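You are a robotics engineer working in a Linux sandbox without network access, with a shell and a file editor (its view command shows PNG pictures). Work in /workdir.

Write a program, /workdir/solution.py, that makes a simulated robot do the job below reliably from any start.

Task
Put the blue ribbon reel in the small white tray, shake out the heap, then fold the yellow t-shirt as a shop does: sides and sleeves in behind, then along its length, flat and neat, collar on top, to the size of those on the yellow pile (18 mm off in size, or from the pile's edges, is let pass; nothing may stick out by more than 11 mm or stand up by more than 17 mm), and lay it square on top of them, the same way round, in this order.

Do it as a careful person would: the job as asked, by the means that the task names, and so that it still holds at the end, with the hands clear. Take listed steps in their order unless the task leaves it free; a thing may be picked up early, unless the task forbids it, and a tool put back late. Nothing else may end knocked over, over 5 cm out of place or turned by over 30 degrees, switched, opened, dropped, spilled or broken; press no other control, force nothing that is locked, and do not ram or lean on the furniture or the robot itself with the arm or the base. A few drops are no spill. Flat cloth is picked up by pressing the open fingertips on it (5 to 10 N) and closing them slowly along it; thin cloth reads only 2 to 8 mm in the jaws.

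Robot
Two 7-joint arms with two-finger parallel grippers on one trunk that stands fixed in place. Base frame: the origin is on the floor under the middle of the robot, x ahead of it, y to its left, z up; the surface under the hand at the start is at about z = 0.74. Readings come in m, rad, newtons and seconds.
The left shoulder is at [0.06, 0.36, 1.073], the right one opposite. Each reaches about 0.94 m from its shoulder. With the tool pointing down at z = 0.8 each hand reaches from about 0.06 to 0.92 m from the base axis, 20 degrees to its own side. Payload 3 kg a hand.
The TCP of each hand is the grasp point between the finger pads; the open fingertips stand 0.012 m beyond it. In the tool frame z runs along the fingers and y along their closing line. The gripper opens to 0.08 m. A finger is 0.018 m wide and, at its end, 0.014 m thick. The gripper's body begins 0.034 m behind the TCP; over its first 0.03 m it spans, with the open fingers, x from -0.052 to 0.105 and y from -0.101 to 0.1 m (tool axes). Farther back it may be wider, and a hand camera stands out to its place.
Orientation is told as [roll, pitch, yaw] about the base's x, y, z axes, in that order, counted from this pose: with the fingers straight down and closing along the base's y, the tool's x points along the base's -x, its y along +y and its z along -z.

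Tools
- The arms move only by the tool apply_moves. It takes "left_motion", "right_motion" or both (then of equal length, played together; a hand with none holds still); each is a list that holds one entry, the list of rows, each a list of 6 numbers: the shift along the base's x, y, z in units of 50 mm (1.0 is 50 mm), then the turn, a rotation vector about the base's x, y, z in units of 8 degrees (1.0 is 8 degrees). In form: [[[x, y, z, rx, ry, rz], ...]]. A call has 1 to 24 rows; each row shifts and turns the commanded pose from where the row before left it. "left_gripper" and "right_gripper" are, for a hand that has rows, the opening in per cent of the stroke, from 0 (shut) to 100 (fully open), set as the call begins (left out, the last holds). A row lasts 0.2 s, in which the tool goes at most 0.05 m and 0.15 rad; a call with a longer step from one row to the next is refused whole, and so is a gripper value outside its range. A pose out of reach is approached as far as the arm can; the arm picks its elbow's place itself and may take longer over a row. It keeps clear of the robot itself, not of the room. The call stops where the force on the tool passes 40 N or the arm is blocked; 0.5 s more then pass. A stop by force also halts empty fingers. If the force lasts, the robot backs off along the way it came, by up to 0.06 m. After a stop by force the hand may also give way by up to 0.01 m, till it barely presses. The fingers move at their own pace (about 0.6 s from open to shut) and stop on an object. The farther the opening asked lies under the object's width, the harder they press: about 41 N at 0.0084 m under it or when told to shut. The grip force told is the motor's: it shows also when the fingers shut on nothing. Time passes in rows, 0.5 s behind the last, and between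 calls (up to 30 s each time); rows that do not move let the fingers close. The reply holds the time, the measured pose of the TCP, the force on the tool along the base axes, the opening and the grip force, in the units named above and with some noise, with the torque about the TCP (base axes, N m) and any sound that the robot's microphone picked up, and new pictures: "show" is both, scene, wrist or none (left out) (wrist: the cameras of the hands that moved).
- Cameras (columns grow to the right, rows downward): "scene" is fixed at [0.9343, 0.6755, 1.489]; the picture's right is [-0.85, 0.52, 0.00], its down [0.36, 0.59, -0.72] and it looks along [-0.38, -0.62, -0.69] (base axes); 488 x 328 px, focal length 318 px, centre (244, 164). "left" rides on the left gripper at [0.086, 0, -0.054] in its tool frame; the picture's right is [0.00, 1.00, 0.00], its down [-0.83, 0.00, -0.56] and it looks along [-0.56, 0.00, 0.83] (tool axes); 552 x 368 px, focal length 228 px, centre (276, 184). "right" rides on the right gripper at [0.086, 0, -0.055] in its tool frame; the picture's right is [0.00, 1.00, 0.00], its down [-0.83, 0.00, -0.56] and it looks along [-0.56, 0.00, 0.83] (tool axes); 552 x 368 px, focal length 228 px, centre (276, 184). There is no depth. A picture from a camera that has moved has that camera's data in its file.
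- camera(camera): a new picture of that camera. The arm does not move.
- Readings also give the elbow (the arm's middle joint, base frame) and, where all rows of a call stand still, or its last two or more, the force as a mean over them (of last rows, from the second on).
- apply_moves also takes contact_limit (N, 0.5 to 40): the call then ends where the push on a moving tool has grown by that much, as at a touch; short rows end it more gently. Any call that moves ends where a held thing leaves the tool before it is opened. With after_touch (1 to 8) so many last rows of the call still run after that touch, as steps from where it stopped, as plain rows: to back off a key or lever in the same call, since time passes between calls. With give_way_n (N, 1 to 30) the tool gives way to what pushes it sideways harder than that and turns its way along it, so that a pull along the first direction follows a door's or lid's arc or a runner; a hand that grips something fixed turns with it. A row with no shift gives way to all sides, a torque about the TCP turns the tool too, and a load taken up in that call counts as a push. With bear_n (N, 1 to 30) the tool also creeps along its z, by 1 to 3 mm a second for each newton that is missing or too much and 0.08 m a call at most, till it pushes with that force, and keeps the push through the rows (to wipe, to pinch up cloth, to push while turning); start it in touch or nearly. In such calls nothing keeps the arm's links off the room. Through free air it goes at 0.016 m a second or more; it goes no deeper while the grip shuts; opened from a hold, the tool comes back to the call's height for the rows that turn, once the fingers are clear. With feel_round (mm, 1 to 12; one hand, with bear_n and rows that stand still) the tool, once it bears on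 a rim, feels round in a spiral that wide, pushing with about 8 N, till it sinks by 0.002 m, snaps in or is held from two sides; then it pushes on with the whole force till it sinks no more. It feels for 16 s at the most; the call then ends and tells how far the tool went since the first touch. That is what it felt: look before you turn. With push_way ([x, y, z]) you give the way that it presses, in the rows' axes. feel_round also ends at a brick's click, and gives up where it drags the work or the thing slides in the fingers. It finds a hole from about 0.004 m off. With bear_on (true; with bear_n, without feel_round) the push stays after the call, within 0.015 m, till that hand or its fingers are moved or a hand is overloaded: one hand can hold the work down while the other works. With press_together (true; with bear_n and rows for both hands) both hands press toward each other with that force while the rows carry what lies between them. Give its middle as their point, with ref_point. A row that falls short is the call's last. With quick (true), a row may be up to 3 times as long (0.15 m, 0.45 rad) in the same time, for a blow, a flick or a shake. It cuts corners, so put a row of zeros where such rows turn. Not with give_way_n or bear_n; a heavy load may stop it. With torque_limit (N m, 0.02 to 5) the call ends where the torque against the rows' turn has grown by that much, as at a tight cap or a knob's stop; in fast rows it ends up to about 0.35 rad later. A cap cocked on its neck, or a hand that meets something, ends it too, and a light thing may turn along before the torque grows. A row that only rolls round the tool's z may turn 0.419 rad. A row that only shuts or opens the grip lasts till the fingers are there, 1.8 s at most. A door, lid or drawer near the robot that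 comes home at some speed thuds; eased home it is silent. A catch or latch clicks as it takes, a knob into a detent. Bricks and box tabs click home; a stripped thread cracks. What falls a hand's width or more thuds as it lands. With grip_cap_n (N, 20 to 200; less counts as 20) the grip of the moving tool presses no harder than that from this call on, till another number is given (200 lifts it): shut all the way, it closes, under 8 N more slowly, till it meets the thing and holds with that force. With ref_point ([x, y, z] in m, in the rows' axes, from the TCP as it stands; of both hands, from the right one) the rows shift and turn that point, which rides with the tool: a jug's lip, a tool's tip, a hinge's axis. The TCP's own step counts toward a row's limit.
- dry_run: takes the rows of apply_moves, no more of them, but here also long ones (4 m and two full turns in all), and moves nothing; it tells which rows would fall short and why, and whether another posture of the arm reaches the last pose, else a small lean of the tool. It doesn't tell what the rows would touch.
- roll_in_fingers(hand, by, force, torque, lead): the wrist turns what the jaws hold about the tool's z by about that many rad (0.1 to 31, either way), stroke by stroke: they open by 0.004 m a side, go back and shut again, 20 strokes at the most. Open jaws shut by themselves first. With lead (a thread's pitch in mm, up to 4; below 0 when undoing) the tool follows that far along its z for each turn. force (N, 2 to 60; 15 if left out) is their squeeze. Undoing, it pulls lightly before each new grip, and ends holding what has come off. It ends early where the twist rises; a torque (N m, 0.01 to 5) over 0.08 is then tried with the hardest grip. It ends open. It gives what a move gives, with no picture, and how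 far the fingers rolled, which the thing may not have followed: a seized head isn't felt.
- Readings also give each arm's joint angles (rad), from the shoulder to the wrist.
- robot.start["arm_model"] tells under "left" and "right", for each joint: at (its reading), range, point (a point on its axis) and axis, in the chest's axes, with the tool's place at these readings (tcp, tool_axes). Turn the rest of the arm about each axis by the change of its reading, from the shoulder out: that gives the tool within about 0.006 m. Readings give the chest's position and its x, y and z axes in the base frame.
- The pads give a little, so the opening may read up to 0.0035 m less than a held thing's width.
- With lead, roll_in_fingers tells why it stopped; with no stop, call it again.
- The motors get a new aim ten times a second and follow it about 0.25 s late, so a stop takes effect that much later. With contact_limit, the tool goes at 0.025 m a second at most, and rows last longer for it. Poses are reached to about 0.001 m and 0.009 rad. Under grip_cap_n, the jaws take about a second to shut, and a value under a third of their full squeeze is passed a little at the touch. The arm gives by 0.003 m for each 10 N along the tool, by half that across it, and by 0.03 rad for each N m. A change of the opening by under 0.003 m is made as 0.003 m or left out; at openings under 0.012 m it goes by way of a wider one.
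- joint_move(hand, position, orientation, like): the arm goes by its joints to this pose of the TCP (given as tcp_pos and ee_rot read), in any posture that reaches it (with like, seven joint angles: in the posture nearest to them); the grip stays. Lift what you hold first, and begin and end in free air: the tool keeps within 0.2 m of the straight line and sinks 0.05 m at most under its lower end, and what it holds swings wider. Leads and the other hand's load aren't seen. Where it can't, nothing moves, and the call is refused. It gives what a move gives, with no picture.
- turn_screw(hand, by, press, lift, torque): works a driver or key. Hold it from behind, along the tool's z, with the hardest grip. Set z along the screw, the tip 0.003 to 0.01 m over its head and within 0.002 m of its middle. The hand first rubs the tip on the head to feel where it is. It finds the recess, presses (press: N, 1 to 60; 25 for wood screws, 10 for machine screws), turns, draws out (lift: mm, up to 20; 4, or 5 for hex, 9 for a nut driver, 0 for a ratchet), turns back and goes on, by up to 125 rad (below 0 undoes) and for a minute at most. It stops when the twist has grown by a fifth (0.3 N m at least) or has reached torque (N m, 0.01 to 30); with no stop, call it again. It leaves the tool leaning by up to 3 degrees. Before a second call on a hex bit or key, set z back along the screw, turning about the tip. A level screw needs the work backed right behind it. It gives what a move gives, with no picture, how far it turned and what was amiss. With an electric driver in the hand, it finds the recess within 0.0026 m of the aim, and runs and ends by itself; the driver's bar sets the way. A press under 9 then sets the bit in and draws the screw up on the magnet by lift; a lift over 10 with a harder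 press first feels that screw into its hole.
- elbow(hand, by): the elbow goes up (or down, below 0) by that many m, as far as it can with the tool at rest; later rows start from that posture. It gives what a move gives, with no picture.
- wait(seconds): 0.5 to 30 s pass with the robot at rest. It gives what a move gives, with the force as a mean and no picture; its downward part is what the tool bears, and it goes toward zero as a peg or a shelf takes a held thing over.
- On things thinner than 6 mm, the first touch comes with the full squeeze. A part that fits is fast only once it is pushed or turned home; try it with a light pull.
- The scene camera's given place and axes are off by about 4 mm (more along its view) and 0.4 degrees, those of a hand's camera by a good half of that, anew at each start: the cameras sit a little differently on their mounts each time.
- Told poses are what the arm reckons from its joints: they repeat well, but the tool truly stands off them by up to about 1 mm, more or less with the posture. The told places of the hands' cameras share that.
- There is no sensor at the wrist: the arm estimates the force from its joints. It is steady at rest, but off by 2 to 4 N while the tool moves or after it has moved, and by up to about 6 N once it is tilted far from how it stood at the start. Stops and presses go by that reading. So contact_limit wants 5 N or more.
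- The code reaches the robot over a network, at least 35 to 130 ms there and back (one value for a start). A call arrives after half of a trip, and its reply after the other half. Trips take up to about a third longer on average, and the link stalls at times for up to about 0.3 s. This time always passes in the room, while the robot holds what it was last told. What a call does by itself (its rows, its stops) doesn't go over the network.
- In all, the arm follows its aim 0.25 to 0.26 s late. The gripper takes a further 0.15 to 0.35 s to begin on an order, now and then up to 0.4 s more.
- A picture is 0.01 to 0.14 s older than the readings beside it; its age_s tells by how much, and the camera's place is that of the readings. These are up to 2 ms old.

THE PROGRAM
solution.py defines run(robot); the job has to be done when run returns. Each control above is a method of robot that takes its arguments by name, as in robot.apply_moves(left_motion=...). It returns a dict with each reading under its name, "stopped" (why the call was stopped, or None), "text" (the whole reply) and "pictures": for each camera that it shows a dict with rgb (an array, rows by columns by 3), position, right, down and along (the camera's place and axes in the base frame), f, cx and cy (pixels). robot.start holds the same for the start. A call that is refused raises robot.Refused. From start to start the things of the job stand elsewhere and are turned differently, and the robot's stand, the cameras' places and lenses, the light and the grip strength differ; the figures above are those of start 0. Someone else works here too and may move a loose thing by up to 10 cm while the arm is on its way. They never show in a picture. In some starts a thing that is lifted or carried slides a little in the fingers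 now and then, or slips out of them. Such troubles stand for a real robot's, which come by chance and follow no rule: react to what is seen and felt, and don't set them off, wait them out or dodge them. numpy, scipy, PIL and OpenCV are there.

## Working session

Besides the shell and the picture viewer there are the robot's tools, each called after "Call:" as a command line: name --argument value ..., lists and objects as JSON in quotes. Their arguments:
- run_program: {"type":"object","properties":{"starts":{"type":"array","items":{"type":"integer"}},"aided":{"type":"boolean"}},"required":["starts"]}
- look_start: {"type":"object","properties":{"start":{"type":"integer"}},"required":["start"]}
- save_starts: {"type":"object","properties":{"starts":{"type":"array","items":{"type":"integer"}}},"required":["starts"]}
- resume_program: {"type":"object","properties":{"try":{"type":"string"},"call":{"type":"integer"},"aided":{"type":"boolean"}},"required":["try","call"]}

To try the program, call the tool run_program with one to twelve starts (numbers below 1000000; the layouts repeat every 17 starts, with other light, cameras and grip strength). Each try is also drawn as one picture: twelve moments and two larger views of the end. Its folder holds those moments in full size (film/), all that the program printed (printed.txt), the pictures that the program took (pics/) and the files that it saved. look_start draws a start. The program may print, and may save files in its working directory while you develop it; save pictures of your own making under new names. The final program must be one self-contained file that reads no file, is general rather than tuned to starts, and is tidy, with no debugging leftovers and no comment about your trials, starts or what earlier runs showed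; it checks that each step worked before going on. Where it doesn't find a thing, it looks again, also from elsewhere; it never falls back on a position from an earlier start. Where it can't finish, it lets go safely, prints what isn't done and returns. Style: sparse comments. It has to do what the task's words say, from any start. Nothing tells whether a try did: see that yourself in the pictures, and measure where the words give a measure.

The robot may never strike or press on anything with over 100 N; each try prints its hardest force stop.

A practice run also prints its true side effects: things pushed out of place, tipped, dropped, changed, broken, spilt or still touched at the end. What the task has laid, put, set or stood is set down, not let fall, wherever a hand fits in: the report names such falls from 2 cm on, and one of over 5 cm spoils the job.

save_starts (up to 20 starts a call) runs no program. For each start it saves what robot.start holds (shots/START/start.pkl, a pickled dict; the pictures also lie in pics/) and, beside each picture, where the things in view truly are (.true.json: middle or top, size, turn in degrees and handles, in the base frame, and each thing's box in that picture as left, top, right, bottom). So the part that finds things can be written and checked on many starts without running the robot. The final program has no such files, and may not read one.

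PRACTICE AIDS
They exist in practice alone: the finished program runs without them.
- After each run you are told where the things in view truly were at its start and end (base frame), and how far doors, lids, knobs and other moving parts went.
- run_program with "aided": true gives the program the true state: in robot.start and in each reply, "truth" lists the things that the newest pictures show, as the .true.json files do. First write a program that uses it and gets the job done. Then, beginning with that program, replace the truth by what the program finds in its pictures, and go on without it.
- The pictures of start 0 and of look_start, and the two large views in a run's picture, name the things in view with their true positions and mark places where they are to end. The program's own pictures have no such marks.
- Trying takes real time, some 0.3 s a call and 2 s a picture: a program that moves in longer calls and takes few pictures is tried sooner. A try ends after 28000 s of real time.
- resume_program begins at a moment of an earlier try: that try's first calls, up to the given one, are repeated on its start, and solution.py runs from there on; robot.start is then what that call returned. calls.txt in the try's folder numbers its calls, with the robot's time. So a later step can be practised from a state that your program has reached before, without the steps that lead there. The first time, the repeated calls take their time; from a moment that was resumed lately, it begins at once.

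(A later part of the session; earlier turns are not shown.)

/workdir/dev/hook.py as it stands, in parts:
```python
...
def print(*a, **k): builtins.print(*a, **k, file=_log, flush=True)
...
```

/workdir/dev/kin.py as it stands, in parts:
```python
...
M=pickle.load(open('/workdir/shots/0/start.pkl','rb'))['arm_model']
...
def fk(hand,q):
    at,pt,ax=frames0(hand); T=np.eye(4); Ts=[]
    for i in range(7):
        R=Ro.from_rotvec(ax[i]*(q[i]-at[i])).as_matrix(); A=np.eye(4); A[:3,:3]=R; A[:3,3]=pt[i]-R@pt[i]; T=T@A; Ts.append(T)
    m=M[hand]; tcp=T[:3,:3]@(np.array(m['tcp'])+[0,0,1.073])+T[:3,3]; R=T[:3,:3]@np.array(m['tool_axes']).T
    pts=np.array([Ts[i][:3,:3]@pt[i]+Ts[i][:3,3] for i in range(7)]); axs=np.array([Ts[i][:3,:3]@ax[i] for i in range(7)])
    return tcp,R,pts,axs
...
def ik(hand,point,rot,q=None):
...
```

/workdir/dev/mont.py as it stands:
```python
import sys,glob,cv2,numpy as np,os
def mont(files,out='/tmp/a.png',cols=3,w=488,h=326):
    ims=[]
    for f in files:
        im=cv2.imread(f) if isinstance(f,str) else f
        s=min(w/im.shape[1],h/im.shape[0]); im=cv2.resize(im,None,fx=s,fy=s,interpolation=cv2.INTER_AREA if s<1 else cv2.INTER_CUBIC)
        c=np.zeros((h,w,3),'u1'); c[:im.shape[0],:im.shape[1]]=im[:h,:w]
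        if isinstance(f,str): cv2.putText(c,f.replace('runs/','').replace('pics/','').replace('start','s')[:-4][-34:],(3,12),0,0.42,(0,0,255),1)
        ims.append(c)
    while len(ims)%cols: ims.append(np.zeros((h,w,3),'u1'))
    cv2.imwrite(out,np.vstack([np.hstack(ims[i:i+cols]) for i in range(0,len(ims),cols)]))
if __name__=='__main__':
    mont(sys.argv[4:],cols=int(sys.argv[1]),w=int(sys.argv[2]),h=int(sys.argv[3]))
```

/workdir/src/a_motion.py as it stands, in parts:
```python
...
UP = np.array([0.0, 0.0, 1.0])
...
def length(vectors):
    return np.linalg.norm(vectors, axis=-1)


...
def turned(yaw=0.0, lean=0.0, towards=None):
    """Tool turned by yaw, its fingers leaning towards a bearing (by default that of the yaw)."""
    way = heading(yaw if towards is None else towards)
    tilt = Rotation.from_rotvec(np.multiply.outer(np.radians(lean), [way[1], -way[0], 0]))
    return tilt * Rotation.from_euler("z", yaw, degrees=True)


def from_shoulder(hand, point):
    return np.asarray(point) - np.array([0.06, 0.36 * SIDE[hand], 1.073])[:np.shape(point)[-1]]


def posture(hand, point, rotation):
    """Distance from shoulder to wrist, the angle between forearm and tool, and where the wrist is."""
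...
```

View /workdir/runs/033_start5/film.png

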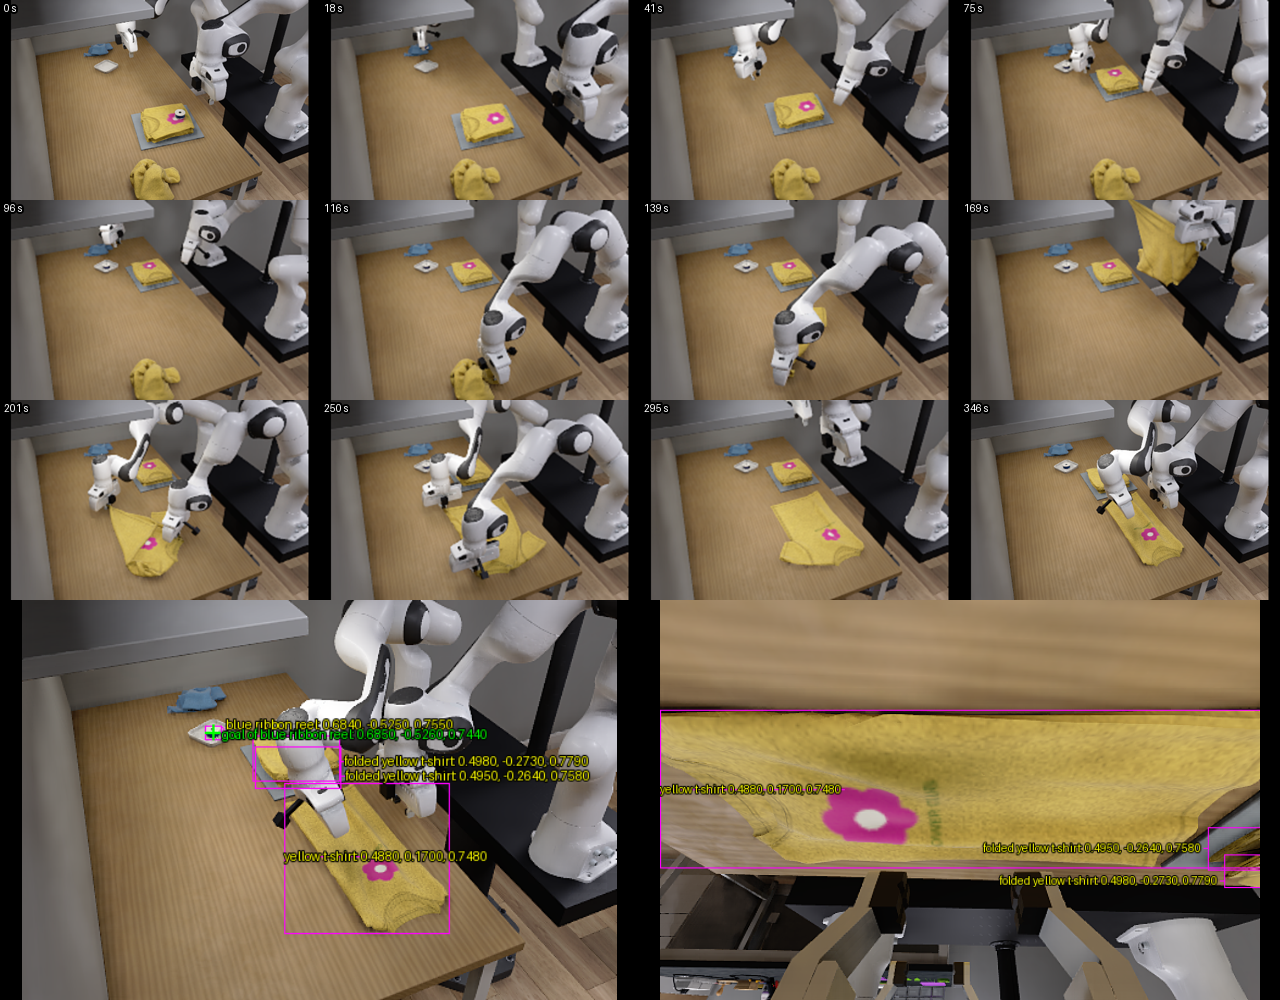

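```bash
cd /workdir && for e in 18 19 20 21 22 23 24 25 26 27; do echo "--- e$e"; cut -c1-220 dev/e$e.py; done; tail -3 runs/033_start5/calls.txt | cut -c1-400
```

```text
--- e18
def run(robot):
    job = resume(robot); arms = job.arms; _n[0] += 82
    try:
        mask, pink, lie = look(job, 'begin')
        s = -1 if heading(lie.yaw + 90)[0] > 0 else 1
        spots = line_spots(mask, lie, s); print(spots)
        take_line(job, spots)
        hang_line(job, 0.5, 0.42); arms.picture('scene')
        lay_line(job, 0.42, 0.40, -1)
        stroke_off(job, np.array([-1.0, 0]))
        shape = folded(SHIRT, s)
        mask, pink, lie = look(job, 'side1', shape)
        spots = line_spots(mask, lie, -s); print(spots)
        take_line(job, spots)
        tuck(job, s * heading(lie.yaw + 90))
        shape = folded(shape, -s)
        mask, pink, lie2 = look(job, 'side2', shape)
        box = strip_box(mask, lie.yaw); print(box)
        collar = 1 if heading(box.yaw)[1] > 0 else -1
        angle = wrap(box.yaw)
        poses = bar(at(box.centre, TABLE + TIP), 0.175, angle, 0, 0, 10)
        arms.move({h: [(at(p + (p - at(box.centre, p[2])) * 0.8, 1.0), turned(angle / 2 - 90 * SIDE[h])), (at(p, 0.9), r)] for h, (p, r) in poses.items()}, 60)
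        arms.pinch(poses, 60, clear=0.025)
        job.move_pair([bar(at(box.centre, z), 0.178, angle, 0, 0, 10) for z in (0.85, 1.02)], 0.03)
        arms.picture('scene')
        job.move_pair([bar(np.array([0.6, job.zone, 1.02]) * p + (1 - p) * at(box.centre, 1.02), 0.178, angle * (1 - p), 0, 0, 10) for p in (0.33, 0.67, 1)], 0.03)
        arms.picture('scene')
        job.move_pair([bar(np.array([x, job.zone, z]), 0.178, 0, lean, 0, 10) for x, z, lean in ((0.67, 1.0, 0), (0.64, 0.97, 0), (0.52, 0.86, 5), (0.43, 0.795, 15), (0.40, 0.782, 25))], 0.025)
        arms.picture('scene')
        stroke_off(job, np.array([-1.0, 0]), 45)
        look(job, 'packet', shape)
        job.park('left')
        arms.move({'right': [(np.array([0.62, job.zone, 0.92]), turned(0, 0))]}); arms.picture('right'); arms.picture('scene')
    except Trouble as t:
        print('TROUBLE', t); arms.picture('scene')
--- e19
def run(robot):
    job = resume(robot); arms = job.arms; _n[0] += 82
    try:
        mask, pink, lie = look(job, 'begin')
        s = -1 if heading(lie.yaw + 90)[0] > 0 else 1
        for way in (-1, 1):
            if way > 0: s = -s
            spots = line_spots(mask, lie, s); print(spots)
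            take_line(job, spots)
            hang_line(job, 0.5, 0.42)
            lay_line(job, 0.42, 0.565 + way * HALF, way)
            stroke_off(job, np.array([way, 0.0]))
            shape = folded(SHIRT, s)
            mask, pink, lie = look(job, 'side1', shape)
        spots = line_spots(mask, lie, -s); print(spots)
        take_line(job, spots)
        tuck(job, s * heading(lie.yaw + 90))
        shape = folded(shape, -s)
        mask, pink, lie2 = look(job, 'side2', shape)
        box = strip_box(mask, lie.yaw); print(box)
        collar = 1 if heading(box.yaw)[1] > 0 else -1
        angle = wrap(box.yaw)
        poses = bar(at(box.centre, TABLE + TIP), 0.175, angle, 0, 0, 10)
        arms.move({h: [(at(p + (p - at(box.centre, p[2])) * 0.8, 1.0), turned(angle / 2 - 90 * SIDE[h])), (at(p, 0.9), r)] for h, (p, r) in poses.items()}, 60)
        arms.pinch(poses, 60, clear=0.025)
        job.move_pair([bar(at(box.centre, z), 0.178, angle, 0, 0, 10) for z in (0.85, 1.02)], 0.03)
        arms.picture('scene')
        job.move_pair([bar(np.array([0.6, job.zone, 1.02]) * p + (1 - p) * at(box.centre, 1.02), 0.178, angle * (1 - p), 0, 0, 10) for p in (0.33, 0.67, 1)], 0.03)
        arms.picture('scene')
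        job.move_pair([bar(np.array([x, job.zone, z]), 0.178, 0, lean, 0, 10) for x, z, lean in ((0.72, 1.0, 0), (0.69, 0.97, 0), (0.57, 0.86, 5), (0.48, 0.795, 15), (0.45, 0.782, 22))], 0.025)
        arms.picture('scene')
        stroke_off(job, np.array([-1.0, 0]), 45)
        look(job, 'packet', shape)
        job.park('left')
        arms.move({'right': [(np.array([0.65, job.zone, 0.92]), turned(0, 0))]}); arms.picture('right'); arms.picture('scene')
    except Trouble as t:
        print('TROUBLE', t); arms.picture('scene')
--- e20
def run(robot):
    job = resume(robot); arms = job.arms; _n[0] += 114
    try:
        s = -1
        shape = folded(SHIRT, s)
        mask, pink, lie = look(job, 'begin', shape)
        e = fold_edge(mask, lie, s); print('edge', e)
        up = heading(lie.yaw)
        spots = [on_edge(mask, placed(lie, [0.216, s * (e[0] - 0.207)]), up, 0.018), on_edge(mask, placed(lie, [-0.2375, s * (e[1] - 0.207)]), -up, 0.018)]; print(spots)
        take_line(job, spots)
        tuck(job, s * heading(lie.yaw + 90))
        shape = folded(shape, -s)
        mask, pink, lie2 = look(job, 'side2', shape)
        box = strip_box(mask, lie.yaw); print(box, fold_edge(mask, lie, s), fold_edge(mask, lie, -s))
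        angle = wrap(box.yaw)
        poses = bar(at(box.centre, TABLE + TIP), 0.175, angle, 0, 0, 10)
        arms.move({h: [(at(p + (p - at(box.centre, p[2])) * 0.8, 1.0), turned(angle / 2 - 90 * SIDE[h])), (at(p, 0.9), r)] for h, (p, r) in poses.items()}, 60)
        arms.pinch(poses, 60, clear=0.025)
        job.move_pair([bar(at(box.centre, z), 0.178, angle, 0, 0, 10) for z in (0.85, 1.02)], 0.03)
        arms.picture('scene')
        job.move_pair([bar(np.array([0.6, job.zone, 1.02]) * p + (1 - p) * at(box.centre, 1.02), 0.178, angle * (1 - p), 0, 0, 10) for p in (0.33, 0.67, 1)], 0.03)
        arms.picture('scene')
        job.move_pair([bar(np.array([x, job.zone, z]), 0.178, 0, lean, 0, 10) for x, z, lean in ((0.72, 1.0, 0), (0.69, 0.97, 0), (0.57, 0.86, 5), (0.48, 0.795, 15), (0.45, 0.782, 22))], 0.025)
        arms.picture('scene')
        stroke_off(job, np.array([-1.0, 0]), 45)
        look(job, 'packet', shape)
        job.park('left')
        arms.move({'right': [(np.array([0.65, job.zone, 0.92]), turned(0, 0))]}); arms.picture('right'); arms.picture('scene')
    except Trouble as t:
        print('TROUBLE', t); arms.picture('scene')
--- e21
def run(robot):
    job = resume(robot); arms = job.arms; _n[0] += 135
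    try:
        box = Box(np.array([0.573, -0.029]), 90.3, np.array([0.49, 0.21]))
        angle = wrap(box.yaw); mid = box.centre
        def apart(st, d): return {h: (p + [0, d * SIDE[h], 0], r) for h, (p, r) in st.items()}
        def approach(v): return [apart(bar(at(mid, 1.05), 0.175, angle / 2, 0, 0, v), 0.16), apart(bar(at(mid, 0.87), 0.175, angle, 0, 0, v), 0.13), bar(at(mid, 0.86), 0.175, angle, 0, 0, v)]
        def lift(v, z): return [bar(at(mid, zz), 0.178, angle, 0, 0, v) for zz in (0.76, 0.85, 0.9, z)] + [bar(at(mid + (np.array([0.6, job.zone]) - mid) * p, z + (1.03 - z) * min(1, 2 * p)), 0.178, angle * (1 - p), 0, 0
        ok = []
        for v in (8, 14):
            for z in (1.02, 0.97, 0.92):
                print(v, z)
                if dry(job, approach(v) + lift(v, z)): ok.append((v, z))
        v, z = max(ok, key=lambda o: o[1] - o[0] * 1e-4); print('chosen', v, z)
        arms.move({h: [st[h] for st in approach(v)] for h in HANDS}, 60)
        arms.pinch(bar(at(mid, TABLE + TIP), 0.175, angle, 0, 0, v), 60, clear=0.025)
        job.move_pair(lift(v, z)[1:4], 0.03)
        arms.picture('scene')
        job.move_pair(lift(v, z)[4:], 0.03)
        arms.picture('scene')
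        job.move_pair([bar(np.array([x, job.zone, z]), 0.178, 0, lean, 0, 8) for x, z, lean in ((0.72, 1.0, 0), (0.69, 0.97, 0), (0.57, 0.86, 5), (0.48, 0.795, 15), (0.45, 0.782, 22))], 0.025)
        arms.picture('scene')
        stroke_off(job, np.array([-1.0, 0]), 45)
        look(job, 'packet', folded(folded(SHIRT, 1), -1))
        job.park('left')
        arms.move({'right': [(np.array([0.65, job.zone, 0.92]), turned(0, 0))]}); arms.picture('right'); arms.picture('scene')
    except Trouble as t:
        print('TROUBLE', t); arms.picture('scene')
--- e22
def run(robot):
    job = resume(robot); arms = job.arms; _n[0] += 135
    try:
        box = Box(np.array([0.573, -0.029]), 90.3, np.array([0.49, 0.21]))
        angle = wrap(box.yaw); mid = box.centre
        def apart(st, d): return {h: (p + [0, d * SIDE[h], 0], r) for h, (p, r) in st.items()}
        def approach(v): return [apart(bar(at(mid, 1.05), 0.175, angle / 2, 0, 0, v), 0.16), apart(bar(at(mid, 0.87), 0.175, angle, 0, 0, v), 0.13), bar(at(mid, 0.86), 0.175, angle, 0, 0, v)]
        def tilt(st, t): return {h: (p, turned(0, t, -90 * SIDE[h]) * r) for h, (p, r) in st.items()}
        def lift(v, o):
            t, early = o
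            return [tilt(bar(at(mid + [0, sh * early / 30], zz), 0.178, angle - early * k, 0, 0, v), t * k) for zz, k, sh in ((0.76, 0, 0), (0.84, 0.4, 0), (0.92, 0.8, 0.02), (1.01, 1, 0.04))] + [tilt(bar(at(mid + (np.ar
        v = 14
        for z in ((8, 0), (14, 0), (0, 15), (8, 15), (14, 25), (20, 30)):
            print(z)
            if dry(job, approach(v) + lift(v, z)): break
        arms.move({h: [st[h] for st in approach(v)] for h in HANDS}, 60)
        arms.pinch(bar(at(mid, TABLE + TIP), 0.175, angle, 0, 0, v), 60, clear=0.025)
        job.move_pair(lift(v, z)[1:4], 0.03)
        arms.picture('scene')
        job.move_pair(lift(v, z)[4:], 0.03)
        arms.picture('scene')
        job.move_pair([bar(np.array([x, job.zone, z]), 0.178, 0, lean, 0, 8) for x, z, lean in ((0.72, 1.0, 0), (0.69, 0.97, 0), (0.57, 0.86, 5), (0.48, 0.795, 15), (0.45, 0.782, 22))], 0.025)
        arms.picture('scene')
        stroke_off(job, np.array([-1.0, 0]), 45)
        look(job, 'packet', folded(folded(SHIRT, 1), -1))
        job.park('left')
        arms.move({'right': [(np.array([0.65, job.zone, 0.92]), turned(0, 0))]}); arms.picture('right'); arms.picture('scene')
    except Trouble as t:
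        print('TROUBLE', t); arms.picture('scene')
--- e23
def run(robot):
    job = resume(robot); arms = job.arms; _n[0] += 135
    try:
        mid = np.array([0.573, -0.029 - 0.006]); u = np.array([0, -1.0])
        st = tandem(at(mid, TABLE + TIP), 0.175, 90.3)
        tandem_approach(job, st, 55)
        arms.pinch(st, 55, clear=0.025)
        path = [tandem(at(mid + u * d, z), 0.177, 90.3, 14, t) for d, z, t in ((-0.005, 0.79, (0, 0)), (-0.05, 0.86, (2, -4)), (-0.1, 0.91, (4, -10)))]
        job.move_pair(path, 0.03)
        arms.picture('scene')
        path = [tandem(at(mid + u * d, z), 0.177, 90.3, 14, t) for d, z, t in ((-0.03, 0.915, (6, -8)), (0.09, 0.90, (10, -8)))]
        job.move_pair(path, 0.03)
        arms.picture('scene')
        path = [tandem(at(mid + u * d, z), 0.177, 90.3, 14, t) for d, z, t in ((0.18, 0.855, (10, -8)), (0.25, 0.80, (10, -8)), (0.27, 0.782, (10, -8)))]
        job.move_pair(path, 0.03)
        arms.picture('scene')
        arms.grip(HANDS, 40)
        arms.move({h: [(arms.position(h) + at(u * 0.02, 0.005), None), (arms.position(h) + at(u * 0.02, 0.05), None)] for h in HANDS}, step=0.03)
        leave(job)
        closeup(job, 'packet', -0.15)
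        arms.picture('scene')
    except Trouble as t:
        print('TROUBLE', t); arms.picture('scene')
--- e24
def run(robot):
    job = resume(robot); arms = job.arms; _n[0] += 150
    try:
        leave(job)
        mask, box = closeup(job, 'packet', -0.15)
        survey_packet(job, 'packet', box.centre)
        job.views(-0.05)
    except Trouble as t:
        print('TROUBLE', t); arms.picture('scene')
--- e25
def run(robot):
    job = resume(robot); arms = job.arms; _n[0] += 166
    try:
        mid = np.array([0.5665, -0.125]); u = np.array([0, -1.0])
        st = tandem(at(mid, TABLE + TIP), 0.177, 90, 14, (6, 6))
        tandem_approach(job, st, 80)
        arms.pinch(st, 80, clear=0.032, force=10)
        arms.picture('scene')
        path = [tandem(at(mid + u * d, z), 0.179, 90, 14, t) for d, z, t in ((0.0, 0.79, (6, 6)), (0.02, 0.87, (6, 0)), (0.05, 0.95, (8, -8)), (0.06, 1.02, (8, -8)))]
        job.move_pair(path, 0.03)
        arms.picture('scene')
        def tilt(st, t): return {h: (p, turned(0, t, -90 * SIDE[h]) * r) for h, (p, r) in st.items()}
        a = mid + u * 0.06; b = np.array([0.45, -0.03])
        job.move_pair([tilt(bar(at(a + (b - a) * p, 1.03), 0.179, 90 * (1 - p), 0, 0, 14), 8 * (1 - p)) for p in (0.2, 0.4, 0.7, 1)], 0.03)
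        arms.picture('scene')
        job.move_pair([bar(np.array([x, -0.03, z]), 0.179, 0, lean, 180, 14) for x, z, lean in ((0.45, 0.985, 0), (0.49, 0.945, 0), (0.58, 0.87, 0), (0.655, 0.80, 0), (0.68, 0.778, 0))], 0.025)
        arms.picture('scene')
        arms.grip(HANDS, 40)
        u = np.array([1.0, 0])
        arms.move({h: [(arms.position(h) + at(u * 0.045, 0.0), None), (arms.position(h) + at(u * 0.045, 0.05), None)] for h in HANDS}, step=0.03)
        leave(job)
        survey_packet(job, 'packet', np.array([0.57, -0.03]))
    except Trouble as t:
        print('TROUBLE', t); arms.picture('scene')
--- e26
def run(robot):
    job = resume(robot); arms = job.arms; _n[0] += 147
    try:
        centre = np.array([0.573, -0.195])
        def st(c, a, z=0.785):
            k = a / 90
            return tandem(at(c - 0.11 * heading(a), z), 0.177, a, 14, (10 * k, -8 * k))
        job.move_pair([st(centre, a) for a in (90, 75, 60, 45, 30, 15, 0)], 0.02)
        arms.picture('scene')
        job.move_pair([st(centre + [0, 0.18], 0)], 0.02)
        arms.picture('scene')
        job.move_pair([st(centre + [0.16, 0.18], 0)], 0.02)
        arms.picture('scene')
        arms.grip(HANDS, 40)
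        u = np.array([-1.0, 0])
        arms.move({h: [(arms.position(h) + at(u * 0.02, 0.005), None), (arms.position(h) + at(u * 0.02, 0.05), None)] for h in HANDS}, step=0.03)
        leave(job)
        survey_packet(job, 'packet', centre + [0.16, 0.18])
    except Trouble as t:
        print('TROUBLE', t); arms.picture('scene')
--- e27
def run(robot):
    job = resume(robot); arms = job.arms; _n[0] += 147
    try:
        def st(x, y, z, a): return holdbar(np.array([x, y, z]), 0.177, a, 14, 8 * abs(a) / 90)
        A = [st(0.573, -0.27, 0.86, 90), st(0.58, -0.23, 0.895, 90), st(0.6, -0.18, 0.895, 60), st(0.61, -0.11, 0.895, 20), st(0.61, -0.02, 0.895, -10)]
        B = [st(0.61, 0.15, 0.895, -20), st(0.61, 0.33, 0.895, -15), st(0.60, 0.41, 0.895, 10)]
        Cc = [st(0.52, 0.40, 0.895, 0), st(0.43, 0.398, 0.87, -3), st(0.369, 0.401, 0.832, -3)]
        dry(job, A + B + Cc)
        for part in (A, B, Cc):
            job.move_pair(part, 0.025)
            arms.picture('scene'); arms.picture('right')
        arms.grip(HANDS, 40)
        u = np.array([-1.0, 0])
        arms.move({h: [(arms.position(h) + at(u * 0.02, 0.005), None), (arms.position(h) + at(u * 0.02, 0.08), None)] for h in HANDS}, step=0.03)
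        arms.move({'right': [(np.array([0.42, 0.0, 1.0]), turned(30))]})
        stereo_pair(job, 'packet', np.array([0.479, 0.396]), 'left', 1.05)
    except Trouble as t:
        print('TROUBLE', t); arms.picture('scene')
154 338.2 s dry_run
155 343.8 s apply_moves
156 346.3 s apply_moves
```

```bash
cd /workdir && python3 dev/kin.py | cut -c1-200; grep -v '^TRUE' runs/032_start0/log.txt | grep -v 'dry_run' | cut -c1-420 | head -90
```

```text
((0.465, 0.183, 20, 8, 0.1), 'stop') 0.074 l7 wrist err 0.001 [ 0.43 -0.17  0.    2.95 -0.3   0.22  0.71] 0.000 [0.81 0.88 0.   1.22 0.14 1.16 3.89] 0.000 0.088
((0.465, 0.183, 28, 8, 0.1), 'pinch') 0.107 wrist wrist err 0.001 [ 0.39  0.36  0.    2.58 -2.21  0.15  2.58] 0.000 [0.81 1.08 0.   1.17 0.15 1.01 3.86] 0.000 0.048
((0.465, 0.183, 28, 8, 0.1), 'stop') 0.122 l7 wrist err 0.000 [ 0.57  0.03  0.    2.95  0.57 -0.02  0.02] 0.000 [0.8  1.04 0.   1.05 0.32 1.16 3.79] 0.000 0.108
((0.465, 0.183, 20, 0, 0.1), 'pinch') 0.082 wrist wrist err 0.000 [ 0.3   0.37  0.    2.61 -1.69  0.05  1.98] 0.000 [0.81 1.08 0.   1.15 0.15 1.03 3.87] 0.000 0.070
((0.465, 0.183, 20, 0, 0.1), 0) 0.065 l7 wrist err 0.000 [ 0.25 -0.38 -0.    2.98 -0.11  0.49  0.35] 0.000 [0.9  0.96 0.   1.05 0.12 0.97 3.98] 0.000 0.047
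((0.465, 0.183, 20, 0, 0.1), 1) 0.091 l7 wrist err 0.001 [ 0.83  0.14  0.    2.54 -0.37  0.36  1.18] 0.000 [ 0.61  0.53 -0.    1.85  0.13  0.91 -2.62] 0.000 0.073
((0.465, 0.183, 20, 0, 0.1), 2) 0.063 l7 wrist err 0.001 [ 1.18  0.98  0.    1.2  -0.2   0.91  1.29] 0.000 [ 0.03  0.33  0.    2.3   0.01  0.68 -3.12] 0.000 0.064
((0.465, 0.183, 28, 0, 0.1), 'pinch') 0.121 l7 wrist err 0.001 [ 0.38  0.36  0.    2.57 -2.21  0.14  2.59] 0.000 [0.81 1.09 0.   1.15 0.15 1.03 3.87] 0.000 0.045
((0.465, 0.183, 28, 0, 0.1), 0) 0.076 l7 wrist err 0.000 [ 0.25 -0.38 -0.    2.98 -0.15  0.5   0.37] 0.000 [0.88 0.97 0.   1.04 0.2  0.99 3.92] 0.000 0.056
((0.465, 0.183, 28, 0, 0.1), 1) 0.111 l7 wrist err 0.001 [ 0.83  0.15  0.    2.54 -0.57  0.34  1.35] 0.000 [ 0.6   0.55 -0.    1.8   0.17  1.   -2.65] 0.000 0.098
((0.465, 0.183, 28, 0, 0.1), 2) 0.090 l7 wrist err 0.001 [ 1.19  0.96  0.    1.24 -0.3   0.88  1.37] 0.000 [ 0.03  0.36  0.    2.24  0.01  0.78 -3.12] 0.000 0.092
((0.465, 0.183, 20, 16, 0.1), 'pinch') 0.101 l7 wrist err 0.001 [ 0.29  0.37  0.    2.62 -1.69  0.05  1.98] 0.000 [0.81 1.08 0.   1.15 0.15 1.03 3.87] 0.000 0.073
((0.465, 0.183, 20, 16, 0.1), 'stop') 0.102 wrist hand err 0.001 [ 0.54 -0.01 -0.    2.88  1.09  0.18 -0.52] 0.000 [0.79 1.03 0.   1.03 0.47 1.17 3.68] 0.000 0.121
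((0.51, 0.183, 20, 8, 0.1), 'pinch') 0.087 l7 wrist err 0.001 [ 0.35  0.41 -0.    2.48 -2.2   0.15  2.54] 0.000 [ 0.79  1.1   0.    1.15 -0.02  0.88 -2.33] 0.000 0.034
((0.51, 0.183, 20, 8, 0.1), 0) 0.063 hand wrist err 0.000 [ 0.23 -0.27 -0.    2.97  0.19  0.18  0.07] 0.000 [ 0.87  1.   -0.    1.04  0.07  0.8   3.97] 0.000 0.056
((0.51, 0.183, 20, 8, 0.1), 1) 0.092 l7 wrist err 0.000 [ 0.77  0.2  -0.    2.52 -0.08  0.21  0.86] 0.000 [ 0.55  0.6  -0.    1.75  0.27  0.9  -2.79] 0.000 0.081
((0.51, 0.183, 20, 8, 0.1), 2) 0.071 l7 wrist err 0.001 [ 1.11  0.98  0.    1.24 -0.15  0.73  1.22] 0.000 [ 0.    0.43 -0.    2.13  0.2   0.76 -3.31] 0.000 0.071
((0.51, 0.183, 28, 8, 0.1), 'pinch') 0.111 l7 wrist err 0.001 [ 0.36  0.4  -0.    2.48 -2.26  0.18  2.6 ] 0.000 [ 0.78  1.15  0.    1.05  0.08  0.97 -2.41] 0.000 0.044
((0.51, 0.183, 28, 8, 0.1), 0) 0.079 hand wrist err 0.001 [ 0.24 -0.27 -0.    2.97  0.22  0.17  0.06] 0.000 [ 0.85  1.   -0.    1.03  0.23  0.8   3.85] 0.000 0.066
((0.51, 0.183, 28, 8, 0.1), 1) 0.120 l7 wrist err 0.000 [ 0.73  0.2  -0.    2.53 -0.42  0.15  1.16] 0.000 [ 0.54  0.62 -0.    1.69  0.29  0.98 -2.79] 0.000 0.104
((0.51, 0.183, 28, 8, 0.1), 2) 0.101 l7 wrist err 0.001 [ 1.12  0.96  0.    1.27 -0.24  0.69  1.31] 0.000 [-0.01  0.46 -0.    2.06  0.18  0.88 -3.29] 0.000 0.101
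((0.51, 0.183, 28, 0, 0.1), 'stop') 0.106 l7 wrist err 0.001 [ 0.31  0.14  0.    2.65 -1.75  0.13  2.03] 0.000 [ 0.78  1.08  0.    1.07  0.07  1.04 -2.4 ] 0.000 0.086
((0.51, 0.13, 28, 8, 0.1), 'pinch') 0.122 l7 wrist err 0.000 [ 0.42  0.43  0.    2.46 -1.76  0.12  2.17] 0.000 [ 0.71  1.08  0.    1.16  0.15  1.05 -2.51] 0.000 0.073
((0.51, 0.13, 28, 8, 0.1), 0) 0.111 hand wrist err 0.000 [ 0.33 -0.22  0.    2.98 -0.09  0.04  0.45] 0.000 [0.8  0.95 0.   1.05 0.19 1.04 3.84] 0.000 0.099
((0.51, 0.13, 28, 8, 0.1), 1) 0.125 l7 wrist err 0.001 [ 0.82  0.28  0.    2.39 -0.38  0.22  1.19] 0.000 [ 0.47  0.56  0.    1.8   0.28  0.96 -2.87] 0.000 0.103
((0.51, 0.13, 28, 8, 0.1), 2) 0.098 l7 wrist err 0.001 [ 1.16  1.12  0.    1.02 -0.5   0.69  1.53] 0.000 [-0.09  0.41 -0.    2.18  0.22  0.66 -3.42] 0.000 0.095
((0.54, 0.183, 28, 8, 0.1), 'pinch') 0.107 l7 wrist err 0.001 [ 0.32  0.43 -0.    2.42 -2.22  0.16  2.51] 0.000 [ 0.76  1.16  0.    1.05  0.08  0.84 -2.44] 0.000 0.047
((0.54, 0.183, 28, 8, 0.1), 0) 0.082 hand wrist err 0.001 [ 0.4  -0.14 -0.    2.88  1.01 -0.04 -0.58] 0.000 [0.83 1.02 0.   1.03 0.27 0.66 3.79] 0.000 0.054
((0.54, 0.183, 28, 8, 0.1), 1) 0.137 l7 wrist err 0.001 [ 0.7   0.25 -0.    2.46 -0.34  0.17  1.05] 0.000 [ 0.51  0.7  -0.    1.55  0.27  1.06 -2.8 ] 0.000 0.106
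((0.54, 0.183, 28, 8, 0.1), 2) 0.112 l7 wrist err 0.001 [ 1.08  1.02  0.    1.17 -0.23  0.73  1.26] 0.000 [-0.    0.53 -0.    1.94  0.17  0.92 -3.28] 0.000 0.100
((0.51, 0.235, 28, 8, 0.1), 'stop') 0.098 l7 wrist err 0.001 [ 0.14  0.09  0.    2.69 -1.88  0.06  2.02] 0.000 [0.82 1.06 0.   1.06 0.1  0.9  3.9 ] 0.000 0.081
  #39 t=61.8 wait {'seconds': 0.5}
===== (0.465, 0.183, 20, 8, 0.1)
  #40 t=64.4  l [0.465, -0.075, 1.22] [0, 10, 0] F[-1.1, 2.7, -2.1] g0.0800 r [0.465, -0.395, 1.221] [0, 10, 0] F[0.8, 0.5, -0.8] g0.0797  
  #41 t=66.1 elbow {'hand': 'right', 'by': 0.3}
= shortfall 0.027
  #43 t=71.7 left_gr=0.0 right_g=0.0 l [0.376, 0.343, 1.03] [0, -10, 0] F[-0.1, 0.0, 0.1] g0.0000 r [0.551, 0.021, 1.031] [0, -10, 180] F[0.4, -2.0, -0.3] g0.0000  
  #44 t=73.6 left_gr=0.0 right_g=0.0 l [0.376, 0.202, 0.875] [0, -9, 0] F[0.5, 0.6, -0.9] g0.0000 r [0.551, 0.182, 0.87] [0, -10, 180] F[-0.1, -0.8, 0.9] g0.0000  left hand out of reach, approached as far as the arm can: row 6 (row 6: the arm would meet the other arm; short by 0.019 m and 0.017 rad)
STOP the left hand did not arrive
  #45 t=75.4  l [0.376, 0.361, 0.994] [0, -8, 0] F[-0.6, -0.9, -1.3] g0.0000 r [0.552, 0.022, 0.991] [0, -10, 180] F[0.8, 0.8, 0.4] g0.0000  
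===== (0.465, 0.183, 28, 8, 0.1)
  #46 t=81.6  l [0.465, -0.075, 1.22] [0, 10, 0] F[-0.5, 1.0, -1.5] g0.0000 r [0.466, -0.395, 1.221] [0, 10, 0] F[0.6, -1.5, 0.5] g0.0000  
  #47 t=83.6 elbow {'hand': 'right', 'by': 0.3}
= shortfall 0.058
  #49 t=89.9 left_gr=0.0 right_g=0.0 l [0.376, 0.342, 1.031] [0, -14, 0] F[-0.1, 0.9, 0.1] g0.0000 r [0.552, 0.022, 1.029] [0, -10, -180] F[1.2, -0.3, 0.2] g0.0000  
  #50 t=93.6 left_gr=0.0 right_g=0.0 l [0.376, 0.183, 0.761] [0, -18, 0] F[0.7, 0.0, 0.8] g0.0000 r [0.552, 0.182, 0.758] [0, -10, -180] F[1.4, -0.4, 0.6] g0.0000  
fine 35 left hand would fall short: row 4, 5, 6, 7, 8 (row 4: the arm would meet the robot's body; short by 0.007 m and 0.017 rad; no clear posture reaches the last pose from here; it does with the tool turned by [0.0, -0.262, 0.035] rad about the base axes)
= shortfall 0.160
  #53 t=96.2  l [0.378, 0.214, 0.83] [-5, -9, 1] F[1.7, 0.5, -0.4] g0.0000 r [0.552, 0.218, 0.837] [-8, -15, -178] F[1.0, -1.3, 0.5] g0.0000  left hand out of reach, approached as far as the arm can: row 4 (row 4: the arm would meet the robot's body; short by 0.007 m and 0.017 rad)
STOP the left hand did not arrive
  #54 t=97.0  l [0.378, 0.214, 0.83] [-5, -9, 1] F[1.3, 1.3, -0.8] g0.0000 r [0.551, 0.185, 0.85] [-8, -15, -178] F[0.9, 0.0, 1.1] g0.0000  left hand out of reach, approached as far as the arm can: row 1 (row 1: the arm would meet the robot's body; short by 0.036 m and 0.07 rad)
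STOP2 the left hand did not arrive
  #55 t=100.0 joint_move {'hand': 'left', 'position': [0.5, 0.36, 1.07], 'orientation': [0, 0, 0], 'like': [0, -0.3, 0, 2.4, 0, 1.0, 0]} -2.314] / right_elbow: [0.3199, -0.199, 1.188] / chest position: [0.0, 0.0, 1.0729] / chest axes: [[1.0, 0.0001, 0.0], [-0.0001, 1.0, 0.0], [0.0, 0.0, 1.0]]
  #56 t=104.6 joint_move {'hand': 'right', 'position': [0.5, -0.36, 1.07], 'orientation': [0, 0, 0], 'like': [0, -0.3, 0, 2.4, 0, 1.0, 0]}  1.044, 0.005] / right_elbow: [0.038, -0.362, 1.3988] / chest position: [0.0, 0.0, 1.0729] / chest axes: [[1.0, 0.0, 0.0], [0.0, 1.0, 0.0], [0.0, 0.0, 1.0]]
===== (0.465, 0.183, 20, 0, 0.1)
  #57 t=107.2  l [0.464, -0.075, 1.22] [0, 10, 0] F[-0.4, 1.5, -0.5] g0.0000 r [0.465, -0.396, 1.22] [0, 10, 0] F[0.3, -0.5, 0.3] g0.0000  
= shortfall 0
  #59 t=112.8 left_gr=0.0 right_g=0.0 l [0.379, 0.342, 1.03] [0, -10, 0] F[0.4, -0.4, 0.9] g0.0000 r [0.552, 0.024, 1.03] [0, -10, -180] F[1.0, -1.0, 0.1] g0.0000  
  #60 t=115.7 left_gr=0.0 right_g=0.0 l [0.379, 0.182, 0.76] [0, -10, 0] F[0.3, 1.3, -0.4] g0.0000 r [0.552, 0.184, 0.76] [0, -10, -180] F[0.8, 0.0, -0.6] g0.0000  
fine 35 every row is in reach
= shortfall 0
  #63 t=120.0  l [0.377, 0.281, 0.909] [2, -4, 0] F[1.0, 1.1, 0.6] g0.0000 r [0.553, 0.283, 0.91] [-11, 2, 180] F[0.6, -0.3, -0.1] g0.0000  
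  #64 t=123.8  l [0.378, 0.005, 0.869] [0, -10, 0] F[0.9, 0.2, 0.0] g0.0000 r [0.552, 0.005, 0.867] [0, -10, -180] F[1.2, -1.3, 0.4] g0.0000  
  #65 t=127.3  l [0.378, -0.344, 0.831] [0, -10, 0] F[0.5, 0.3, 0.9] g0.0000 r [0.552, -0.344, 0.832] [0, -10, 180] F[-0.1, 0.0, 0.1] g0.0000  
  #66 t=129.9  l [0.378, -0.186, 0.951] [0, -10, 0] F[0.5, 0.7, 0.5] g0.0000 r [0.552, -0.506, 0.952] [0, -10, 180] F[0.3, 0.6, -0.1] g0.0000  
===== (0.465, 0.183, 28, 0, 0.1)
  #67 t=135.3  l [0.464, -0.075, 1.22] [0, 10, 0] F[0.6, 0.3, -0.6] g0.0000 r [0.467, -0.396, 1.221] [0, 10, 0] F[1.4, -0.6, -0.5] g0.0000  
  #68 t=136.7 elbow {'hand': 'right', 'by': 0.3}
= shortfall 0
  #70 t=142.2 left_gr=0.0 right_g=0.0 l [0.377, 0.342, 1.03] [0, -13, 0] F[1.3, 0.7, -0.6] g0.0000 r [0.552, 0.025, 1.029] [0, -10, -180] F[0.7, -1.6, 0.4] g0.0000  
  #71 t=145.2 left_gr=0.0 right_g=0.0 l [0.378, 0.182, 0.761] [0, -18, 0] F[0.1, 0.6, 1.7] g0.0000 r [0.553, 0.185, 0.76] [0, -10, -180] F[1.6, -0.9, 0.6] g0.0000  
fine 35 every row is in reach
= shortfall 0
  #74 t=148.1  l [0.377, 0.284, 0.909] [3, -4, 0] F[-0.2, 0.8, 0.1] g0.0000 r [0.553, 0.282, 0.908] [-13, -2, -180] F[0.4, 0.5, -1.1] g0.0000  
  #75 t=151.1  l [0.379, 0.003, 0.868] [0, -14, 0] F[1.1, -0.1, -0.6] g0.0000 r [0.552, 0.004, 0.869] [0, -14, -180] F[-0.6, 0.7, 0.3] g0.0000  
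  #76 t=154.8  l [0.378, -0.343, 0.833] [0, -14, 0] F[-0.6, 0.1, -0.2] g0.0000 r [0.552, -0.345, 0.831] [0, -14, -180] F[1.1, 0.4, -0.5] g0.0000  
  #77 t=156.8  l [0.377, -0.183, 0.952] [0, -14, 0] F[0.2, 0.9, 0.5] g0.0000 r [0.552, -0.505, 0.952] [0, -14, -180] F[0.9, -1.0, 0.2] g0.0000  
===== (0.465, 0.183, 20, 16, 0.1)
  #78 t=162.4  l [0.465, -0.076, 1.221] [0, 10, 0] F[1.5, 1.3, -0.7] g0.0000 r [0.466, -0.394, 1.22] [0, 10, 0] F[0.7, -0.6, -0.5] g0.0000  
  #79 t=163.5 elbow {'hand': 'right', 'by': 0.3}
= shortfall 0
  #81 t=169.9 left_gr=0.0 right_g=0.0 l [0.379, 0.344, 1.03] [0, -10, 0] F[-0.4, 0.6, -0.1] g0.0000 r [0.552, 0.023, 1.031] [0, -10, 180] F[0.5, -0.5, -0.4] g0.0000  
  #82 t=173.5 left_gr=0.0 right_g=0.0 l [0.378, 0.184, 0.761] [0, -10, 0] F[0.4, 0.4, 0.8] g0.0000 r [0.552, 0.183, 0.762] [0, -10, 180] F[0.5, -0.6, 0.2] g0.0000  
fine 35 left hand would fall short: row 5, 6, 7, 8, 11, 24 (row 5: joint 6, 7 at its end (1 is at the shoulder); short by 0.027 m and 0.07 rad; another posture of the arm reaches the last pose)
= shortfall 0.256
  #85 t=176.8  l [0.377, 0.22, 0.836] [-14, -4, 1] F[-1.0, 1.0, -1.0] g0.0000 r [0.553, 0.234, 0.859] [-17, -18, -175] F[0.8, -0.5, -1.0] g0.0000  left hand out of reach, approached as far as the arm can: row 5 (row 5: joint 6, 7 at its end (1 is at the shoulder); short by 0.027 m and 0.07 rad)
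STOP the left hand did not arrive
  #86 t=178.4  l [0.377, 0.226, 0.837] [-14, -4, 1] F[-0.2, -0.2, -0.5] g0.0000 r [0.553, 0.201, 0.873] [-17, -18, -175] F[1.4, -0.3, -0.5] g0.0000  left hand out of reach, approached as far as the arm can: row 1 (row 1: joint 6, 7 at its end (1 is at the shoulder); short by 0.03 m and 0.052 rad)
STOP2 the left hand did not arrive
  #87 t=182.7 joint_move {'hand': 'left', 'position': [0.5, 0.36, 1.07], 'orientation': [0, 0, 0], 'like': [0, -0.3, 0, 2.4, 0, 1.0, 0]} .084, -2.309] / right_elbow: [0.341, -0.2271, 1.1719] / chest position: [0.0, 0.0, 1.0729] / chest axes: [[1.0, 0.0, 0.0], [0.0, 1.0, 0.0], [0.0, 0.0, 1.0]]
  #88 t=186.7 joint_move {'hand': 'right', 'position': [0.5, -0.36, 1.07], 'orientation': [0, 0, 0], 'like': [0, -0.3, 0, 2.4, 0, 1.0, 0]} ht_elbow: [0.038, -0.3589, 1.3988] / chest position: [0.0, 0.0001, 1.0729] / chest axes: [[1.0, -0.0001, 0.0], [0.0001, 1.0, -0.0001], [0.0, 0.0001, 1.0]]
===== (0.51, 0.183, 20, 8, 0.1)
  #89 t=190.1  l [0.51, -0.074, 1.222] [0, 10, 0] F[0.6, 0.4, -0.3] g0.0000 r [0.51, -0.393, 1.22] [0, 10, 0] F[0.5, -1.4, 0.1] g0.0000  
= shortfall 0
  #91 t=196.5 left_gr=0.0 right_g=0.0 l [0.421, 0.342, 1.029] [0, -21, 0] F[0.6, 0.8, 0.0] g0.0000 r [0.597, 0.021, 1.03] [0, 1, 180] F[0.3, -0.2, -1.1] g0.0000  
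  #92 t=199.6 left_gr=0.0 right_g=0.0 l [0.421, 0.181, 0.759] [0, -21, 0] F[0.2, 0.3, 1.0] g0.0000 r [0.596, 0.181, 0.762] [0, 1, 180] F[0.0, -0.8, 0.5] g0.0000  
fine 35 every row is in reach
= shortfall 0
  #95 t=202.4  l [0.423, 0.284, 0.909] [-6, -14, 2] F[0.7, 0.6, 0.3] g0.0000 r [0.598, 0.283, 0.909] [-16, 9, 179] F[0.2, -0.4, -0.7] g0.0000  
  #96 t=206.2  l [0.422, 0.003, 0.868] [-8, -10, 1] F[0.3, -0.9, -0.7] g0.0000 r [0.597, 0.004, 0.868] [-8, -10, -178] F[0.5, 0.0, 0.2] g0.0000  
  #97 t=210.4  l [0.423, -0.344, 0.831] [-8, -10, 1] F[-0.7, 0.3, -0.4] g0.0000 r [0.598, -0.344, 0.831] [-8, -10, -179] F[0.8, 0.5, -0.6] g0.0000  
  #98 t=212.9  l [0.423, -0.184, 0.951] [-8, -10, 1] F[0.0, 0.4, 0.6] g0.0000 r [0.598, -0.505, 0.951] [-8, -10, -179] F[0.1, -0.3, -0.1] g0.0000  
===== (0.51, 0.183, 28, 8, 0.1)
  #99 t=219.2  l [0.51, -0.077, 1.22] [0, 10, 0] F[0.7, 1.3, -1.4] g0.0000 r [0.509, -0.395, 1.22] [0, 10, 0] F[0.8, -0.3, -0.5] g0.0000  
  #100 t=220.8 elbow {'hand': 'left', 'by': 0.3}
= shortfall 0
  #102 t=226.6 left_gr=0.0 right_g=0.0 l [0.423, 0.342, 1.031] [0, -23, 0] F[0.7, 0.0, 1.2] g0.0000 r [0.598, 0.023, 1.031] [0, -5, 180] F[0.6, -0.5, 0.0] g0.0000  
  #103 t=229.5 left_gr=0.0 right_g=0.0 l [0.422, 0.183, 0.761] [0, -23, 0] F[1.6, -1.1, 1.2] g0.0000 r [0.598, 0.183, 0.761] [-1, -4, -180] F[1.4, 0.3, 0.5] g0.0000  
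fine 35 every row is in reach
= shortfall 0
  #106 t=233.3  l [0.423, 0.283, 0.91] [-6, -14, 3] F[-0.3, -0.1, -0.3] g0.0000 r [0.599, 0.282, 0.909] [-20, 5, 180] F[-0.4, -0.4, -0.8] g0.0000  
  #107 t=237.3  l [0.422, 0.004, 0.868] [-8, -14, 2] F[-0.7, -0.6, 0.6] g0.0000 r [0.597, 0.005, 0.868] [-8, -14, -178] F[2.0, -0.8, 0.1] g0.0000  
  #108 t=240.7  l [0.422, -0.344, 0.832] [-8, -14, 2] F[-0.3, 0.5, 1.1] g0.0000 r [0.598, -0.345, 0.833] [-8, -14, -178] F[0.3, -0.4, 0.5] g0.0000  
  #109 t=243.3  l [0.422, -0.185, 0.953] [-8, -13, 2] F[0.4, 0.9, -0.8] g0.0000 r [0.598, -0.506, 0.952] [-8, -14, -178] F[1.3, 0.0, 0.2] g0.0000  
===== (0.51, 0.183, 28, 0, 0.1)
  #110 t=249.4  l [0.511, -0.075, 1.219] [0, 10, 0] F[0.2, 0.0, -1.9] g0.0000 r [0.509, -0.395, 1.22] [0, 10, 0] F[1.1, -1.0, -1.0] g0.0000  
= shortfall 0.068
  #112 t=255.8 left_gr=0.0 right_g=0.0 l [0.422, 0.342, 1.029] [0, -23, 0] F[0.3, 1.1, 0.7] g0.0000 r [0.598, 0.022, 1.03] [0, -5, -180] F[0.2, -0.8, 0.1] g0.0000  
  #113 t=259.1 left_gr=0.0 right_g=0.0 l [0.422, 0.182, 0.834] [1, -23, 0] F[-0.5, -0.7, 0.1] g0.0000 r [0.598, 0.181, 0.799] [-1, -4, -180] F[1.6, 0.5, 1.3] g0.0000  left hand out of reach, approached as far as the arm can: row 8 (row 8: joint 3, 7 at its end (1 is at the shoulder); short by 0.039 m and 0.017 rad)
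STOP the left hand did not arrive
  #114 t=261.3  l [0.422, 0.342, 0.954] [1, -15, 0] F[-0.2, 0.0, 1.3] g0.0000 r [0.597, 0.022, 0.917] [-1, -4, -180] F[1.4, 0.8, -0.6] g0.0000  
```

```bash
cd /workdir && cat > dev/tan2.py <<'EOF'
exec(open('/workdir/dev/off.py').read())
import kin
np.set_printoptions(precision=3,suppress=True,linewidth=220)
def units(v): return v / length(v)[..., None]
def body(hand, points, rotations):
    up, jaw = rotations.apply(UP), rotations.apply([0, 0.075, 0])
    flange = from_shoulder(hand, points) + 0.21 * up
    forearm = flange
    for _ in range(4):
        side = units(np.cross(up, forearm))
        wrist = flange + 0.088 * np.cross(up, side)
        span, out = length(wrist), wrist * [1, 1, 0]
        slope = np.arcsin(wrist[:, 2] / span) - np.arccos(np.clip((span ** 2 + 0.0476) / (0.786 * span), -1, 1)) - 0.21
        forearm = np.cos(slope)[:, None] * units(out) + np.outer(np.sin(slope), UP)
    wrist = wrist + points - from_shoulder(hand, points)
    return wrist, forearm, side
if __name__=='__main__':
  for hand,p,yaw,lean,tilt in (('left',[.4,.155,.76],0,-4,0),('right',[.58,.155,.76],180,-15,0),('left',[.4,.25,.9],0,0,15),('right',[.58,.25,.9],180,-10,-20),('right',[.4,.29,.8],0,-10,20)):
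    R=turned(0,np.array([tilt]),yaw+90)*turned(yaw,np.array([lean])); p=np.array(p)
    q,e=kin.ik(hand,p,R[0]); tcp,RR,pts,ax=kin.fk(hand,q)
    w,f,s=body(hand,p[None],R)
    print(hand,q,'%.3f'%e,'\n ',pts[4],-ax[4],-ax[5],'\n ',w[0],f[0],s[0],posture(hand,p[None],R)[:2])
  import pickle; m=kin.M['left']; print(m['range'])
EOF
python3 dev/tan2.py
```

```text
left [0.563 0.354 0.    2.647 0.182 0.203 0.384] 0.000 
  [0.333 0.188 0.972] [ 0.119 -0.075 -0.99 ] [-0.374 -0.927  0.025] 
  [0.333 0.188 0.975] [ 0.127 -0.08  -0.989] [ 0.375  0.927 -0.026] (array([0.336]), array([0.418]))
right [ 0.795  0.937 -0.     1.515 -0.372  0.534 -2.04 ] 0.000 
  [0.488 0.077 0.95 ] [-0.445 -0.454  0.772] [ 0.862 -0.452  0.231] 
  [0.487 0.076 0.953] [ 0.446  0.456 -0.77 ] [-0.862  0.451 -0.231] (array([0.62]), array([0.716]))
left [ 0.38  -0.187  0.     2.778 -0.389  0.687  0.699] 0.000 
  [0.333 0.251 1.115] [ 0.485 -0.194 -0.852] [-0.643 -0.74  -0.198] 
  [0.333 0.25  1.118] [ 0.494 -0.199 -0.847] [0.644 0.739 0.198] (array([0.293]), array([0.864]))
right [0.858 0.826 0.    1.394 0.171 0.55  3.901] 0.000 
  [0.481 0.127 1.06 ] [-0.521 -0.603  0.604] [ 0.678 -0.722 -0.136] 
  [0.481 0.126 1.063] [ 0.522  0.603 -0.603] [-0.677  0.723  0.136] (array([0.643]), array([0.755]))
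right [ 1.055  0.859 -0.     1.546  0.595  0.601  0.551] 0.000 
  [0.362 0.173 0.988] [-0.332 -0.584  0.741] [ 0.515 -0.77  -0.377] 
  [0.362 0.172 0.991] [ 0.333  0.586 -0.739] [-0.512  0.772  0.377] (array([0.612]), array([0.733]))
[[-2.86234, 2.86234], [-1.72788, 1.72788], [-2.86234, 2.86234], [0.10472, 3.03687], [-2.86234, 2.86234], [-0.57596, 3.12414], [-3.64774, 2.07694]]
```

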